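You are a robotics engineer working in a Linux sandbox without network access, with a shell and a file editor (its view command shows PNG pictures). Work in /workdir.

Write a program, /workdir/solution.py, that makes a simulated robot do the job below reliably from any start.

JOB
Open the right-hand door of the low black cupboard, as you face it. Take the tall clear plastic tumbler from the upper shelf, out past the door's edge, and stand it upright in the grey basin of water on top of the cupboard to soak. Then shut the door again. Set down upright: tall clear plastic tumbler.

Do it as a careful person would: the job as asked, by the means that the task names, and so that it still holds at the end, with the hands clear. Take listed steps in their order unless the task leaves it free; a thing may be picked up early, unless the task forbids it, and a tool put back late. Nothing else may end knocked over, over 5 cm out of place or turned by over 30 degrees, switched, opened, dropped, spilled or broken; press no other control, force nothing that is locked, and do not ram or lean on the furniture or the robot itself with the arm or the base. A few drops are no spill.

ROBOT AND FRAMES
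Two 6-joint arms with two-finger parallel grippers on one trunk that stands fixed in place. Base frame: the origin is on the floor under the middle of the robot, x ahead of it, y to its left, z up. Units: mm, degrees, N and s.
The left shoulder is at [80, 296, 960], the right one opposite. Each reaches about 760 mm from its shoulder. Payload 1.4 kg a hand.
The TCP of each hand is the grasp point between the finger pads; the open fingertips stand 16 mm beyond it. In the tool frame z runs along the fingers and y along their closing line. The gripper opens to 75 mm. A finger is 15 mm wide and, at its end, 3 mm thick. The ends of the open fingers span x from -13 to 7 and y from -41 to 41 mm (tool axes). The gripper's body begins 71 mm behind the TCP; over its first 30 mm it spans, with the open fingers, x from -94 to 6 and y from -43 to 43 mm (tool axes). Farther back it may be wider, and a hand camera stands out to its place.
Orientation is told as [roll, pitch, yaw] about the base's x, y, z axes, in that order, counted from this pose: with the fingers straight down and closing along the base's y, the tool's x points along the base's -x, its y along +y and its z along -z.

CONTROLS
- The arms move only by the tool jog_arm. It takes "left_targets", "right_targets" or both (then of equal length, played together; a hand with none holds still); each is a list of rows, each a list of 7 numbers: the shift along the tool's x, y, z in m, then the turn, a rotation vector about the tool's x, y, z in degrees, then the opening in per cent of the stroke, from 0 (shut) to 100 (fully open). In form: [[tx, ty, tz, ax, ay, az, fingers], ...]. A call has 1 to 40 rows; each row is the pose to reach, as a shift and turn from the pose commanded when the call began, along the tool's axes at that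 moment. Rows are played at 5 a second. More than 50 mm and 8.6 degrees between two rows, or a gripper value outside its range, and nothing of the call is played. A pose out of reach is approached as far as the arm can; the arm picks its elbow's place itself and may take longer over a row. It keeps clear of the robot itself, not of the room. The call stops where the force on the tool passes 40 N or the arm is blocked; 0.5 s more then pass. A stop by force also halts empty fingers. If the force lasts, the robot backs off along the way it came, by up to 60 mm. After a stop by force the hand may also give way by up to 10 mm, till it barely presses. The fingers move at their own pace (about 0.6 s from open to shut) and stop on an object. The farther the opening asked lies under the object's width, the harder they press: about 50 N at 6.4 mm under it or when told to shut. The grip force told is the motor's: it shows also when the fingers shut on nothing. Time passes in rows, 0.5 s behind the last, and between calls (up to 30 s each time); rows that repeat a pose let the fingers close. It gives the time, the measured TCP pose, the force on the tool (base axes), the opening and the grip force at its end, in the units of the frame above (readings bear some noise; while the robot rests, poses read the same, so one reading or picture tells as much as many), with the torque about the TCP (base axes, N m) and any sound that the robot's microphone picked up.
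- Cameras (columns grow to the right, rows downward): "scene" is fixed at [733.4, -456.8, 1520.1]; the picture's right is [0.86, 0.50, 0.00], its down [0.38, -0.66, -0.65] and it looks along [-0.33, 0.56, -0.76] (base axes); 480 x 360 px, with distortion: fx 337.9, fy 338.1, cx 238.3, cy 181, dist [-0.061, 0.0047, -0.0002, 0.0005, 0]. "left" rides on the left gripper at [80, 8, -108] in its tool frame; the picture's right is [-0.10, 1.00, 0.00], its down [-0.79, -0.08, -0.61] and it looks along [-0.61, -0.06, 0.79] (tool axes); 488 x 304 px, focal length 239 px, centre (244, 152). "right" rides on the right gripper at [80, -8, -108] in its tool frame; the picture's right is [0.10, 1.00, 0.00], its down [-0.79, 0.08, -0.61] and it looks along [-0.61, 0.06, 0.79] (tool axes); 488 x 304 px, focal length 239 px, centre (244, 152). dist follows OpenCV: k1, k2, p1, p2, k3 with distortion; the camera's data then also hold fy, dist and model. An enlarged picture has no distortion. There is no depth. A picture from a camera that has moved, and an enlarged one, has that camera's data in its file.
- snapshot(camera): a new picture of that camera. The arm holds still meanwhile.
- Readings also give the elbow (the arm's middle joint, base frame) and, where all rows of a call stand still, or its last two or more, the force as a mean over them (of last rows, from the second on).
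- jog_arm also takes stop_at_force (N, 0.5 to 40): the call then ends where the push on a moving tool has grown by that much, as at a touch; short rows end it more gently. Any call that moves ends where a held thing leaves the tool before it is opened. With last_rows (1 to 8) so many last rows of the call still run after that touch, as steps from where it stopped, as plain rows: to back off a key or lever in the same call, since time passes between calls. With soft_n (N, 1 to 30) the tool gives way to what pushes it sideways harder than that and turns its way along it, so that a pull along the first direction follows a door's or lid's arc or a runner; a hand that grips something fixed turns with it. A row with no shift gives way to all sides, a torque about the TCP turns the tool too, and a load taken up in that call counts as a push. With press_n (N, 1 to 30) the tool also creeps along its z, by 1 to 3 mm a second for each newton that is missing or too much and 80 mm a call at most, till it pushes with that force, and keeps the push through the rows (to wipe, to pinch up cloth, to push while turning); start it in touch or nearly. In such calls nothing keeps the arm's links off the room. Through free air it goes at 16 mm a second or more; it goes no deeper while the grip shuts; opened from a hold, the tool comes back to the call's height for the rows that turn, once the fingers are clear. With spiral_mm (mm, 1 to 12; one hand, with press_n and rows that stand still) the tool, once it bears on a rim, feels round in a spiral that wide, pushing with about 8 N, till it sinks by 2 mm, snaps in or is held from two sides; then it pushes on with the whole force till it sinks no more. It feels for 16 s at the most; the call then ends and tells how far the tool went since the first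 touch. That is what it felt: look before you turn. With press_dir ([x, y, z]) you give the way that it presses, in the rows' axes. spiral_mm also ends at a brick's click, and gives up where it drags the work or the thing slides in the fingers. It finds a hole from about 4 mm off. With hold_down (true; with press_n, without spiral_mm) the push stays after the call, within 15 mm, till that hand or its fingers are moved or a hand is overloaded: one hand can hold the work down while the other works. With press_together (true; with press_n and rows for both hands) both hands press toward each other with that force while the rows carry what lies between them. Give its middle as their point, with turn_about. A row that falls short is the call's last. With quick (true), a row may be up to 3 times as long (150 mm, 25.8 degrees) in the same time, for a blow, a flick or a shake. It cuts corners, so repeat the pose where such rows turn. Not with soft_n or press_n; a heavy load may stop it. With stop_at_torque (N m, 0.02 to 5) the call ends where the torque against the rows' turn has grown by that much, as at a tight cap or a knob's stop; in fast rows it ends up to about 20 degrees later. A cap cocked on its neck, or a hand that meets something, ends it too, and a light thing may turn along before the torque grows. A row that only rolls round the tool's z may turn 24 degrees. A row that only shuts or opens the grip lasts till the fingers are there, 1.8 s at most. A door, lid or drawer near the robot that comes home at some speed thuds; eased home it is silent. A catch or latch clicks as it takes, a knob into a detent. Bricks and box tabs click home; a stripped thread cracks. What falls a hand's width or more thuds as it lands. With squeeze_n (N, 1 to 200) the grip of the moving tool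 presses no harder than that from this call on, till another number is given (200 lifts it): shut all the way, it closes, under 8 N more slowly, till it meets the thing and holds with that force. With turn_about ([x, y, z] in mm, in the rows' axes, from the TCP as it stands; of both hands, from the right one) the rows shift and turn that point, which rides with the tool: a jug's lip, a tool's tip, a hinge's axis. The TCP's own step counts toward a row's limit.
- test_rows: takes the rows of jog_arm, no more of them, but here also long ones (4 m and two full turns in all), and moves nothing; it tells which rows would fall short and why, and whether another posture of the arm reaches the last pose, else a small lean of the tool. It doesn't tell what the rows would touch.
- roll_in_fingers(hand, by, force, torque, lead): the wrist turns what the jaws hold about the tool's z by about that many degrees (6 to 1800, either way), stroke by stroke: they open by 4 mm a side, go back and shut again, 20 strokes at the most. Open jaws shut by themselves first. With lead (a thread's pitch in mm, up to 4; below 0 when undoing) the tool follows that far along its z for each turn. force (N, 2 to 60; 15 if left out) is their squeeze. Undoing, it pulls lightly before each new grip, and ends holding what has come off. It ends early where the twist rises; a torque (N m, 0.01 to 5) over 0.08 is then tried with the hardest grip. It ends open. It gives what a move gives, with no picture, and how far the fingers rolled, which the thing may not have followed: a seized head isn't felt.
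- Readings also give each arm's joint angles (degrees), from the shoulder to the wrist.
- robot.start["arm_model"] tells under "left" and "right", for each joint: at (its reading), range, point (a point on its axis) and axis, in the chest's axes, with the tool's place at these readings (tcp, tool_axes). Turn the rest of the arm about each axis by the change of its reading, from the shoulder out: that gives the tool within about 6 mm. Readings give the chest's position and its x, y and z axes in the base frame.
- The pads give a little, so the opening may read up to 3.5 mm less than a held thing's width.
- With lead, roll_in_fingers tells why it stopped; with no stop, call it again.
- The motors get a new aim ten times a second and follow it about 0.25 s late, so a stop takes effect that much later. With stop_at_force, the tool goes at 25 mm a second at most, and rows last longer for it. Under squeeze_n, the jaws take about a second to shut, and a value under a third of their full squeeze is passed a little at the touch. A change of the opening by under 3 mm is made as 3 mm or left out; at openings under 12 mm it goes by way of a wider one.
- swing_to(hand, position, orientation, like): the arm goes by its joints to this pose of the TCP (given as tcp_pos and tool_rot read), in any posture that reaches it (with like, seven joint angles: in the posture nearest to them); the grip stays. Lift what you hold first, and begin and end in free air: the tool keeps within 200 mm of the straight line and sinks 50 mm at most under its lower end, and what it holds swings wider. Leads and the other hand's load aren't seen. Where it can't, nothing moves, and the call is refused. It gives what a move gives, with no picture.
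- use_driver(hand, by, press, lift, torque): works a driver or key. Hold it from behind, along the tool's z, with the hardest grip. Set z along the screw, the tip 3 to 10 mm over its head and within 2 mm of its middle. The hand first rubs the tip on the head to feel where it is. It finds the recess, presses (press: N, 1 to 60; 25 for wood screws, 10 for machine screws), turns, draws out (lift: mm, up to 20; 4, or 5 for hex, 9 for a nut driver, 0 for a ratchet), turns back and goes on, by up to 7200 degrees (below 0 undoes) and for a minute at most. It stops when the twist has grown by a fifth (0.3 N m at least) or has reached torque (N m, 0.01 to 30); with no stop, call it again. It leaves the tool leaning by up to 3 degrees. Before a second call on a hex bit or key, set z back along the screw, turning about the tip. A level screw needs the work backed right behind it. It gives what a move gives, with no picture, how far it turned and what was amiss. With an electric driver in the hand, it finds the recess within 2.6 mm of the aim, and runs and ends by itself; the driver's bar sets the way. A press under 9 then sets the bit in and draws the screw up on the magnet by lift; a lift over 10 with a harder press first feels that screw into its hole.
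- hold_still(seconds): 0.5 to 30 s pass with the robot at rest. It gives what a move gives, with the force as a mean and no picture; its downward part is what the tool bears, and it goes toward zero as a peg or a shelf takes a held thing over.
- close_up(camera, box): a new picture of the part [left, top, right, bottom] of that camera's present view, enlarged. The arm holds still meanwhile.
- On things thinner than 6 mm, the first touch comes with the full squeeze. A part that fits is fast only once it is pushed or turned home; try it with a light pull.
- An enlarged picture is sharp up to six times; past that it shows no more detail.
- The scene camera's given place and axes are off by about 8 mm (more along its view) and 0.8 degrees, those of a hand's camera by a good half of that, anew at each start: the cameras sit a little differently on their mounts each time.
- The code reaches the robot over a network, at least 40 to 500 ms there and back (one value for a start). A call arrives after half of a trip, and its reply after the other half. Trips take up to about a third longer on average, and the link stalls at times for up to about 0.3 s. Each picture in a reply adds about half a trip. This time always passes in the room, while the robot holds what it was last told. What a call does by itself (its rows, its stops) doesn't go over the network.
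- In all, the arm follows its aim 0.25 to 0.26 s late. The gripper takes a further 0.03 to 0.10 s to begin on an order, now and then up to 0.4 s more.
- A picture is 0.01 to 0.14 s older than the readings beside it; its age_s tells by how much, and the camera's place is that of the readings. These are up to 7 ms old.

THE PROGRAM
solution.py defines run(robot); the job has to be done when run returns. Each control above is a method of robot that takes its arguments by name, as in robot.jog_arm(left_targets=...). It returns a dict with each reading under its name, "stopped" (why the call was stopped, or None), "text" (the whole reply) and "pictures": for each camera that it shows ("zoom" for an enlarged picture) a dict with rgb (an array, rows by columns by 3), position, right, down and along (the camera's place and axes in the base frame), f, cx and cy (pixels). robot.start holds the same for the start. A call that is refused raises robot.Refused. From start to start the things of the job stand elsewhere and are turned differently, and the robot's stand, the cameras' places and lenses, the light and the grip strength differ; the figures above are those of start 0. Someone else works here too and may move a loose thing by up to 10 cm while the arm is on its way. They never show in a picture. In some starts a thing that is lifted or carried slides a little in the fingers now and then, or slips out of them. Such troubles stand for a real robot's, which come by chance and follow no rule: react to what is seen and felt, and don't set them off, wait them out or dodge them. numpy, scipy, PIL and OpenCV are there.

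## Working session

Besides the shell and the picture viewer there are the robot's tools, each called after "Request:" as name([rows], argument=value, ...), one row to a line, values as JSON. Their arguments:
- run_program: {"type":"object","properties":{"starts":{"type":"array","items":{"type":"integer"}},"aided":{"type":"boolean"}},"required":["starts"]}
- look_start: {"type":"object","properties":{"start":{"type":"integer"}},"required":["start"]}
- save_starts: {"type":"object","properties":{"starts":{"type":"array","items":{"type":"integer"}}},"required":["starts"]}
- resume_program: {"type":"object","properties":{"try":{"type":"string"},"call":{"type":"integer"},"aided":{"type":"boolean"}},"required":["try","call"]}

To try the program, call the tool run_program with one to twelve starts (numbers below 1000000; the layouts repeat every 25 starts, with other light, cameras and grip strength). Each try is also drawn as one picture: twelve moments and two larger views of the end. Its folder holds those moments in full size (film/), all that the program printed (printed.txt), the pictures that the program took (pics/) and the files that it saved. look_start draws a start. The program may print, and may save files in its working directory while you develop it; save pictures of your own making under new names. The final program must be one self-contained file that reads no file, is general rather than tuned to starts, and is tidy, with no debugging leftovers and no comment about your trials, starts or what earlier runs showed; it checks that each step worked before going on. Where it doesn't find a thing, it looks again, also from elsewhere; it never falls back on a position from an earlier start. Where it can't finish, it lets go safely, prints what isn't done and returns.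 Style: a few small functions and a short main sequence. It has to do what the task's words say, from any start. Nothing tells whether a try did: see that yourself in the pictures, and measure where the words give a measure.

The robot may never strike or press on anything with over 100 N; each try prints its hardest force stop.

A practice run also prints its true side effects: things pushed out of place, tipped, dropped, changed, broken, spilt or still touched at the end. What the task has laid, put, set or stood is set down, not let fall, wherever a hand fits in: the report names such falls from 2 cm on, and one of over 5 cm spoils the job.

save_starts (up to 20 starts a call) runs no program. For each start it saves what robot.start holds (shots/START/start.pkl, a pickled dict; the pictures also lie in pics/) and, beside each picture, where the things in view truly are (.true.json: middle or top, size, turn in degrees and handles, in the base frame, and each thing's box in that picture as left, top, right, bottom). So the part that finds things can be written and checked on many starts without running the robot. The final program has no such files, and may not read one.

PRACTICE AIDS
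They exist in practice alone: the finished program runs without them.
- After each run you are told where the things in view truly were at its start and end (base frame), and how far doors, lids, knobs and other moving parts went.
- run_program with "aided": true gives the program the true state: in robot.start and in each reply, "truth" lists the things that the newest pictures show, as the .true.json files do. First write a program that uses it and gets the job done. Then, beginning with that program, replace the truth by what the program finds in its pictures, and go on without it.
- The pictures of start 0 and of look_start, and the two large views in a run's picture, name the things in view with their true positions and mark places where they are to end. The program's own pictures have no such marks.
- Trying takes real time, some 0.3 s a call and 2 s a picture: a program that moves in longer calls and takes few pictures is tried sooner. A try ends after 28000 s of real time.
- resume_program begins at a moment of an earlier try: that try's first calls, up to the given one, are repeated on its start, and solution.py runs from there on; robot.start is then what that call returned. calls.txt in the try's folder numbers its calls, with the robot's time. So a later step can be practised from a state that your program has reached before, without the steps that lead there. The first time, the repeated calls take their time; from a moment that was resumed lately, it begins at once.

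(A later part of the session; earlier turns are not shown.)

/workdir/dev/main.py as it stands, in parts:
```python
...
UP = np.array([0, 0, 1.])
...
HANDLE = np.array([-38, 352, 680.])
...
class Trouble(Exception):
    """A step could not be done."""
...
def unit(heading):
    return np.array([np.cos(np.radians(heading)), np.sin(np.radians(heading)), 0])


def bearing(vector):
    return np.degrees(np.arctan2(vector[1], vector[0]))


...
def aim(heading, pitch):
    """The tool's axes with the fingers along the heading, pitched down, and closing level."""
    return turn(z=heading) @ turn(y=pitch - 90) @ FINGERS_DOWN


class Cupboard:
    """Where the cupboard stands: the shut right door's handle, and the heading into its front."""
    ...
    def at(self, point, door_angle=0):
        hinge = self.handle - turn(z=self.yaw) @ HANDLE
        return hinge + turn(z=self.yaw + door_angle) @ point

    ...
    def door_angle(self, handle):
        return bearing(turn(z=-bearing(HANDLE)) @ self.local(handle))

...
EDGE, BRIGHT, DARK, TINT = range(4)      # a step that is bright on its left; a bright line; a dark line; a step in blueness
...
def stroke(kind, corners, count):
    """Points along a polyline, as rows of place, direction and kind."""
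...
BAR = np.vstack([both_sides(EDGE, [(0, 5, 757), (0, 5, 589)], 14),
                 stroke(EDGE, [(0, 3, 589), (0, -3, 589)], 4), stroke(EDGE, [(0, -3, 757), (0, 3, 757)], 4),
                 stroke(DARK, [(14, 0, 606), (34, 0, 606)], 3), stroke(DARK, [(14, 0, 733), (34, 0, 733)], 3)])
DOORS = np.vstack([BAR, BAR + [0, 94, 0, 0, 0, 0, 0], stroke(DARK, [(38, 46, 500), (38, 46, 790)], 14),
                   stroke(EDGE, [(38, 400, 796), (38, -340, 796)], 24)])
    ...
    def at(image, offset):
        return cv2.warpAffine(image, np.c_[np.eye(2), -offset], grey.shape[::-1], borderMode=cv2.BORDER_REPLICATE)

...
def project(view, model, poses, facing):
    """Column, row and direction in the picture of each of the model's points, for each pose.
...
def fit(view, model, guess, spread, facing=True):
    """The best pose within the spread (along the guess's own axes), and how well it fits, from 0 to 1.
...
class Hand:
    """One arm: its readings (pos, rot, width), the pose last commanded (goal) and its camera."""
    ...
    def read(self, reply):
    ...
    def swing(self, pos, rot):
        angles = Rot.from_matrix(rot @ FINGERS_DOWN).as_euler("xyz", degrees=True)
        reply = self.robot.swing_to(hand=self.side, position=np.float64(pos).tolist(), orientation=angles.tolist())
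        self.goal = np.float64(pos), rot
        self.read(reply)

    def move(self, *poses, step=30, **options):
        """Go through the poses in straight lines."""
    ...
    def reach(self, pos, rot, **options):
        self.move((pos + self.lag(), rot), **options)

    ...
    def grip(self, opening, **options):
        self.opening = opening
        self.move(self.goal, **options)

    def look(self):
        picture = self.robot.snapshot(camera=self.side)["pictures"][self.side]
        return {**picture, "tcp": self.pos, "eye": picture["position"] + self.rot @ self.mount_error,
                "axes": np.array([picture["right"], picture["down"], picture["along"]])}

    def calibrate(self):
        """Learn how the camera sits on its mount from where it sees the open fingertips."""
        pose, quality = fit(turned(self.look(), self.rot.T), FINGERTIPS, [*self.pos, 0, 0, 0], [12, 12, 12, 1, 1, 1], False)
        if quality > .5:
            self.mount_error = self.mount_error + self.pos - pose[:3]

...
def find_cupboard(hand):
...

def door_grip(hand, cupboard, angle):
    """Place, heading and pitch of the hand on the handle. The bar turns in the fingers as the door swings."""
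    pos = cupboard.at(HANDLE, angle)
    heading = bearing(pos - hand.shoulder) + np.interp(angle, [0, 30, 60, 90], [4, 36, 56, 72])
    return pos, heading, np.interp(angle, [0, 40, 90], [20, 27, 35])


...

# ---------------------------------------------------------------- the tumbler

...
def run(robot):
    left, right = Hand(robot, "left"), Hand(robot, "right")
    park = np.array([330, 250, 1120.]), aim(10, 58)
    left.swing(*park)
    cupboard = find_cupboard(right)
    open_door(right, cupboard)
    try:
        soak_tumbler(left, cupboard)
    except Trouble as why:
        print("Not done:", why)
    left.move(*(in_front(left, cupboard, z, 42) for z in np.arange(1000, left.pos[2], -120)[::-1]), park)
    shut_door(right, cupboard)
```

```bash
cd /workdir/dev; python - <<'E'
s=open('main.py').read()
a=s.index('def door_grip'); b=s.index('# ---------------------------------------------------------------- the tumbler')
s=s[:a]+'''def on_handle(hand, cupboard, angle, back=0, rise=0, dip=0):
    """The hand's pose on the handle, or that far before it. The bar turns in the fingers as the door swings."""
    pos = cupboard.at(HANDLE, angle)
    heading = bearing(pos - hand.shoulder) + np.interp(angle, [0, 30, 60, 90], [4, 36, 56, 72]) + dip / 2
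    return pos - back * unit(heading) + rise * UP, aim(heading, np.interp(angle, [0, 40, 90], [20, 27, 35]) + dip)


def grip_handle(hand, cupboard):
    """Close in on the shut door's handle, looking on the way, and take it; the cupboard's place is refined."""
    hand.opening = 100
    for back, rise, dip in ((150, 60, 15), (80, 10, 6)):
        hand.reach(*on_handle(hand, cupboard, 0, back, rise, dip))
        if back > 100:
            hand.calibrate()
        pose, quality = fit(hand.look(), DOORS, [*cupboard.handle[:2], 0, cupboard.yaw, 0, 0], [45, 45, 20, 8, 9, 9], False)
        if quality < .35:
            raise Trouble("the handle was not seen")
        cupboard.handle[:2], cupboard.yaw = pose[:2], (cupboard.yaw + pose[3]) / 2
    hand.opening = 60
    for back, opening in ((35, 60), (0, 30), (-7, 0)):
        hand.reach(*on_handle(hand, cupboard, 0, back), step=12)
        hand.grip(opening, squeeze_n=30)
    if not holds_handle(hand):
        raise Trouble("the handle could not be gripped")
    cupboard.handle[:2] = hand.pos[:2]


def holds_handle(hand):
    return 7 < hand.width < 18


def pull_door(hand, cupboard):
    """Pull the door round in stages; the way that the handle really takes tells where the hinge is."""
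    seen_yaw, track = cupboard.yaw, []

    def misfit(yaw):
        hinge = Cupboard(cupboard.handle, yaw).at([0, 0, 0])
        radii = np.linalg.norm((track - hinge)[:, :2], axis=1)
        return ((radii - np.hypot(*HANDLE[:2])) ** 2).sum() / 3 ** 2 + (yaw - seen_yaw) ** 2 / 2 ** 2

    for angles in (range(1, 7), *np.arange(9, 91, 3).reshape(-1, 4)):
        hand.move(*(on_handle(hand, cupboard, angle) for angle in angles))
        if not holds_handle(hand):
            raise Trouble("the handle slipped from the fingers")
        track.append(hand.pos)
        cupboard.yaw = min(seen_yaw + np.arange(-10, 10, .1), key=misfit)
    if cupboard.door_angle(hand.pos) < 80:
        raise Trouble("the door did not open far enough")


def shut_door(hand, cupboard):
    """Push the door round with the fingers loose about its handle, and ease it home until the catch clicks."""
    start = cupboard.door_angle(hand.pos)
    hand.grip(24 if holds_handle(hand) else 0)
    hand.move(*(on_handle(hand, cupboard, angle, -8) for angle in np.arange(start, 4, -2)))
    for angle in np.arange(min(start, 3.5), -6, -.5):
        hand.move(on_handle(hand, cupboard, angle))
        shut = "click" in hand.text
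        if shut or cupboard.door_angle(hand.pos) - angle > 2:
            break
    hand.move(on_handle(hand, cupboard, angle + 1))
    hand.grip(45)
    hand.move(on_handle(hand, cupboard, 0, 100, 15), step=15)
    return shut


def open_door(hand):
    cupboard = find_cupboard(hand)
    grip_handle(hand, cupboard)
    pull_door(hand, cupboard)
    return cupboard


'''+s[b:]
s=s.replace('''    cupboard = find_cupboard(right)
    open_door(right, cupboard)
''','''    cupboard = open_door(right)
''').replace('''    shut_door(right, cupboard)
''','''    if not shut_door(right, cupboard):
        print("Not done: the door was not heard to shut")
''')
open('main.py','w').write(s)
E
cat > e6.py <<'E'

def _depth(hand,cupboard,tag):
    v=hand.look();a=cupboard.door_angle(hand.pos);h=bearing(hand.rot[:,2])
    p,q=fit(v,BAR[(BAR[:,6]==EDGE)&(BAR[:,2]<665)],[*hand.pos[:2],hand.pos[2]-680,h,0,0],[30,12,1,0,5,1],False)
    g=np.log(v['rgb']@np.float32([.15,.25,.6])+15);out=[]
    for z in(640,):
        c,r,_=project(v,stroke(0,[(0,0,z),(0,0,z+1)],1),p[None],False);c,r=int(c[0,0]),int(r[0,0])
        row=np.exp(g[r-4:r+5,c-25:c+26]).mean(0);d=np.diff(row);i=d[5:22].argmax()+5;j=d[28:46].argmin()+28
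        cen=lambda i:(np.abs(d[i-2:i+3])*np.arange(i-2,i+3)).sum()/np.abs(d[i-2:i+3]).sum()
        w=cen(j)-cen(i);ray=np.array([(c-v['cx'])/v['f'],(r-v['cy'])/v['f'],1])@v['axes']
        out.append(((v['eye']+ray*12*v['f']/w-hand.pos)@unit(h)).round(1))
    print(tag,'angle %.0f q %.2f'%(a,q),'bar ahead of tcp',out,'w %.1f'%w,file=open('depth.txt','a'))
def _run(robot):
    left,right=Hand(robot,'left'),Hand(robot,'right');left.swing(np.array([330,250,1120.]),aim(10,58))
    c=find_cupboard(right);grip_handle(right,c);_depth(right,c,'grip');pull_door(right,c);_depth(right,c,'open')
    print(shut_door(right,c),file=open('depth.txt','a'))
E
cat main.py wrap.py e6.py > ../solution.py
```

```text
(no output)
```

Request:
run_program(starts=[35,39,41,45], aided=true)

```text
start 35: the program ran to its end; ended at 33 s after 26 calls; force stops 0; side effects: cupboard door2 is still touched; picture: runs/018_start35/film.png
truly, at the start (base frame, mm): right black cupboard door middle [499.0, 189.0, 441.0], turned to 0.0 degrees (shut 0.0, open 108.0); water basin top [696.0, 236.0, 804.0], turned 168.0 degrees; carton front flap middle [397.0, 466.0, 998.0], turned to -0.0 degrees (shut 0.0, open 200.0); carton right flap middle [467.0, 434.0, 994.0], turned to -0.0 degrees (shut 0.0, open 200.0); spares carton middle [431.0, 488.0, 896.0], turned -57.0 degrees; carton back flap middle [465.0, 510.0, 998.0], turned to -0.0 degrees (shut 0.0, open 200.0); water basin middle [696.0, 236.0, 829.0], turned 168.0 degrees
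truly, at the end (base frame, mm): right black cupboard door middle [460.0, -58.0, 441.0], turned to 77.5 degrees (shut 0.0, open 108.0); tall tumbler middle [425.0, 339.0, 519.0], turned -45.0 degrees; water basin top [696.0, 236.0, 804.0], turned 168.0 degrees; carton front flap middle [397.0, 466.0, 998.0], turned to -0.0 degrees (shut 0.0, open 200.0); carton right flap middle [467.0, 434.0, 994.0], turned to -0.0 degrees (shut 0.0, open 200.0); carton back flap middle [465.0, 510.0, 998.0], turned to -0.0 degrees (shut 0.0, open 200.0); spares carton middle [431.0, 488.0, 896.0], turned -57.0 degrees
truly, parts that move: right black cupboard door turns from 0 (shut) to 108 (open) degrees: 0 at the start, 0 to 87.6 on the way, 77.5 at the end; carton front flap turns from 0 (shut) to 200 (open) degrees: -0 at the start, -0 to -0 on the way, -0 at the end; carton right flap turns from 0 (shut) to 200 (open) degrees: -0 at the start, -0 to -0 on the way, -0 at the end; carton back flap turns from 0 (shut) to 200 (open) degrees: -0 at the start, -0 to -0 on the way, -0 at the end; left black cupboard door turns from 0 (shut) to 108 (open) degrees: 0 at the start, 0 to 0 on the way, 0 at the end
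d.move(*(on_handle(hand, cupboard, angle, -8) for angle in np.arange(start, 4, -2)))
    ~~~~~~~~~^^^^^^^^^^^^^^^^^^^^^^^^^^^^^^^^^^^^^^^^^^^^^^^^^^^^^^^^^^^^^^^^^^^^^^^^^^^^^^
  File "solution.py", line 238, in move
    self.read(reply)
    ~~~~~~~~~^^^^^^^
  File "solution.py", line 594, in _r
    _read(self,o)
    ~~~~~^^^^^^^^
  File "solution.py", line 217, in read
    raise Trouble(f"the {self.side} hand was stopped: {reply['stopped']}")
<run_path>.Trouble: the right hand was stopped: stopped in row 6 (right hand): the held thing left the tool; the commanded pose is now the measured one

start 39: the program ran to its end; ended at 52 s after 43 calls; force stops 1, the hardest at 40 N; side effects: none; picture: runs/018_start39/film.png
truly, at the start (base frame, mm): right black cupboard door middle [534.0, 224.0, 441.0], turned to 0.0 degrees (shut 0.0, open 108.0); carton front flap middle [433.0, 501.0, 998.0], turned to -0.0 degrees (shut 0.0, open 200.0); spares carton middle [467.0, 523.0, 896.0], turned -57.0 degrees; carton back flap middle [501.0, 545.0, 998.0], turned to -0.0 degrees (shut 0.0, open 200.0)
truly, at the end (base frame, mm): right black cupboard door middle [534.0, 224.0, 441.0], turned to -0.0 degrees (shut 0.0, open 108.0); spares carton middle [467.0, 523.0, 896.0], turned -57.0 degrees; carton front flap middle [433.0, 501.0, 998.0], turned to -0.0 degrees (shut 0.0, open 200.0); carton right flap middle [502.0, 469.0, 994.0], turned to -0.0 degrees (shut 0.0, open 200.0); left black cupboard door middle [252.0, 506.0, 441.0], turned to 0.0 degrees (shut 0.0, open 108.0); water basin middle [727.0, 346.0, 829.0], turned -31.0 degrees; carton back flap middle [501.0, 545.0, 998.0], turned to -0.0 degrees (shut 0.0, open 200.0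)
truly, parts that move: right black cupboard door turns from 0 (shut) to 108 (open) degrees: 0 at the start, 0 to 87.5 on the way, -0 at the end; carton front flap turns from 0 (shut) to 200 (open) degrees: -0 at the start, -0 to -0 on the way, -0 at the end; carton back flap turns from 0 (shut) to 200 (open) degrees: -0 at the start, -0 to -0 on the way, -0 at the end; carton right flap turns from 0 (shut) to 200 (open) degrees: -0 at the start, -0 to -0 on the way, -0 at the end; left black cupboard door turns from 0 (shut) to 108 (open) degrees: 0 at the start, 0 to 0 on the way, 0 at the end
 line 371, in shut_door
    hand.move(on_handle(hand, cupboard, angle))
    ~~~~~~~~~^^^^^^^^^^^^^^^^^^^^^^^^^^^^^^^^^^
  File "solution.py", line 238, in move
    self.read(reply)
    ~~~~~~~~~^^^^^^^
  File "solution.py", line 594, in _r
    _read(self,o)
    ~~~~~^^^^^^^^
  File "solution.py", line 217, in read
    raise Trouble(f"the {self.side} hand was stopped: {reply['stopped']}")
<run_path>.Trouble: the right hand was stopped: stopped in row 1 (right hand): the force on the tool passed its limit at 40 N (the readings are from after the stop); the commanded pose is now the measured one

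start 41: the program ran to its end; ended at 52 s after 40 calls; force stops 0; side effects: cupboard door2 is still touched; picture: runs/018_start41/film.png
truly, at the start (base frame, mm): right black cupboard door middle [498.0, 259.0, 441.0], turned to 0.0 degrees (shut 0.0, open 108.0); water basin top [610.0, 298.0, 804.0], turned -4.0 degrees; carton right flap middle [467.0, 504.0, 994.0], turned to -0.0 degrees (shut 0.0, open 200.0); carton front flap middle [397.0, 537.0, 998.0], turned to -0.0 degrees (shut 0.0, open 200.0); water basin middle [610.0, 298.0, 829.0], turned -4.0 degrees; spares carton middle [431.0, 559.0, 896.0], turned -57.0 degrees; carton back flap middle [465.0, 581.0, 998.0], turned to -0.0 degrees (shut 0.0, open 200.0)
truly, at the end (base frame, mm): right black cupboard door middle [498.0, 259.0, 441.0], turned to -0.0 degrees (shut 0.0, open 108.0); water basin top [610.0, 298.0, 804.0], turned -4.0 degrees; water basin middle [610.0, 298.0, 829.0], turned -4.0 degrees; spares carton middle [431.0, 559.0, 896.0], turned -57.0 degrees; carton right flap middle [467.0, 504.0, 994.0], turned to -0.0 degrees (shut 0.0, open 200.0); carton front flap middle [397.0, 537.0, 998.0], turned to -0.0 degrees (shut 0.0, open 200.0); left black cupboard door middle [217.0, 541.0, 441.0], turned to 0.0 degrees (shut 0.0, open 108.0); carton back flap middle [465.0, 581.0, 998.0], turned to -0.0 degrees (shut 0.0, open 200.0)
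truly, parts that move: right black cupboard door turns from 0 (shut) to 108 (open) degrees: 0 at the start, 0 to 88.2 on the way, -0 at the end; carton right flap turns from 0 (shut) to 200 (open) degrees: -0 at the start, -0 to -0 on the way, -0 at the end; carton front flap turns from 0 (shut) to 200 (open) degrees: -0 at the start, -0 to -0 on the way, -0 at the end; carton back flap turns from 0 (shut) to 200 (open) degrees: -0 at the start, -0 to -0 on the way, -0 at the end; left black cupboard door turns from 0 (shut) to 108 (open) degrees: 0 at the start, 0 to 0 on the way, 0 at the end
~~~~~^^^^^^^^^
  File "solution.py", line 371, in shut_door
    hand.move(on_handle(hand, cupboard, angle))
    ~~~~~~~~~^^^^^^^^^^^^^^^^^^^^^^^^^^^^^^^^^^
  File "solution.py", line 238, in move
    self.read(reply)
    ~~~~~~~~~^^^^^^^
  File "solution.py", line 594, in _r
    _read(self,o)
    ~~~~~^^^^^^^^
  File "solution.py", line 217, in read
    raise Trouble(f"the {self.side} hand was stopped: {reply['stopped']}")
<run_path>.Trouble: the right hand was stopped: stopped in row 1 (right hand): the arm was blocked (forearm on the robot's body); the commanded pose is now the measured one

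start 45: the program ran to its end; ended at 52 s after 41 calls; force stops 1, the hardest at 46 N; side effects: cupboard door2 is still touched; picture: runs/018_start45/film.png
truly, at the start (base frame, mm): right black cupboard door middle [640.0, 118.0, 441.0], turned to 0.0 degrees (shut 0.0, open 108.0); water basin top [744.0, 249.0, 804.0], turned 137.0 degrees; carton front flap middle [539.0, 395.0, 998.0], turned to -0.0 degrees (shut 0.0, open 200.0); carton right flap middle [608.0, 363.0, 994.0], turned to -0.0 degrees (shut 0.0, open 200.0); spares carton middle [573.0, 417.0, 896.0], turned -57.0 degrees; carton back flap middle [607.0, 440.0, 998.0], turned to -0.0 degrees (shut 0.0, open 200.0)
truly, at the end (base frame, mm): right black cupboard door middle [640.0, 118.0, 441.0], turned to -0.0 degrees (shut 0.0, open 108.0); water basin top [744.0, 249.0, 804.0], turned 137.0 degrees; water basin middle [744.0, 249.0, 829.0], turned 137.0 degrees; carton front flap middle [539.0, 395.0, 998.0], turned to -0.0 degrees (shut 0.0, open 200.0); spares carton middle [573.0, 417.0, 896.0], turned -57.0 degrees; carton right flap middle [608.0, 363.0, 994.0], turned to -0.0 degrees (shut 0.0, open 200.0); left black cupboard door middle [358.0, 400.0, 441.0], turned to 0.0 degrees (shut 0.0, open 108.0); carton back flap middle [607.0, 440.0, 998.0], turned to -0.0 degrees (shut 0.0, open 200.0)
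truly, parts that move: right black cupboard door turns from 0 (shut) to 108 (open) degrees: 0 at the start, 0 to 88.6 on the way, -0 at the end; carton front flap turns from 0 (shut) to 200 (open) degrees: -0 at the start, -0 to -0 on the way, -0 at the end; carton right flap turns from 0 (shut) to 200 (open) degrees: -0 at the start, -0 to -0 on the way, -0 at the end; carton back flap turns from 0 (shut) to 200 (open) degrees: -0 at the start, -0 to -0 on the way, -0 at the end; left black cupboard door turns from 0 (shut) to 108 (open) degrees: 0 at the start, 0 to 0 on the way, 0 at the end
 line 371, in shut_door
    hand.move(on_handle(hand, cupboard, angle))
    ~~~~~~~~~^^^^^^^^^^^^^^^^^^^^^^^^^^^^^^^^^^
  File "solution.py", line 238, in move
    self.read(reply)
    ~~~~~~~~~^^^^^^^
  File "solution.py", line 594, in _r
    _read(self,o)
    ~~~~~^^^^^^^^
  File "solution.py", line 217, in read
    raise Trouble(f"the {self.side} hand was stopped: {reply['stopped']}")
<run_path>.Trouble: the right hand was stopped: stopped in row 1 (right hand): the force on the tool passed its limit at 46 N (the readings are from after the stop); the commanded pose is now the measured one
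```

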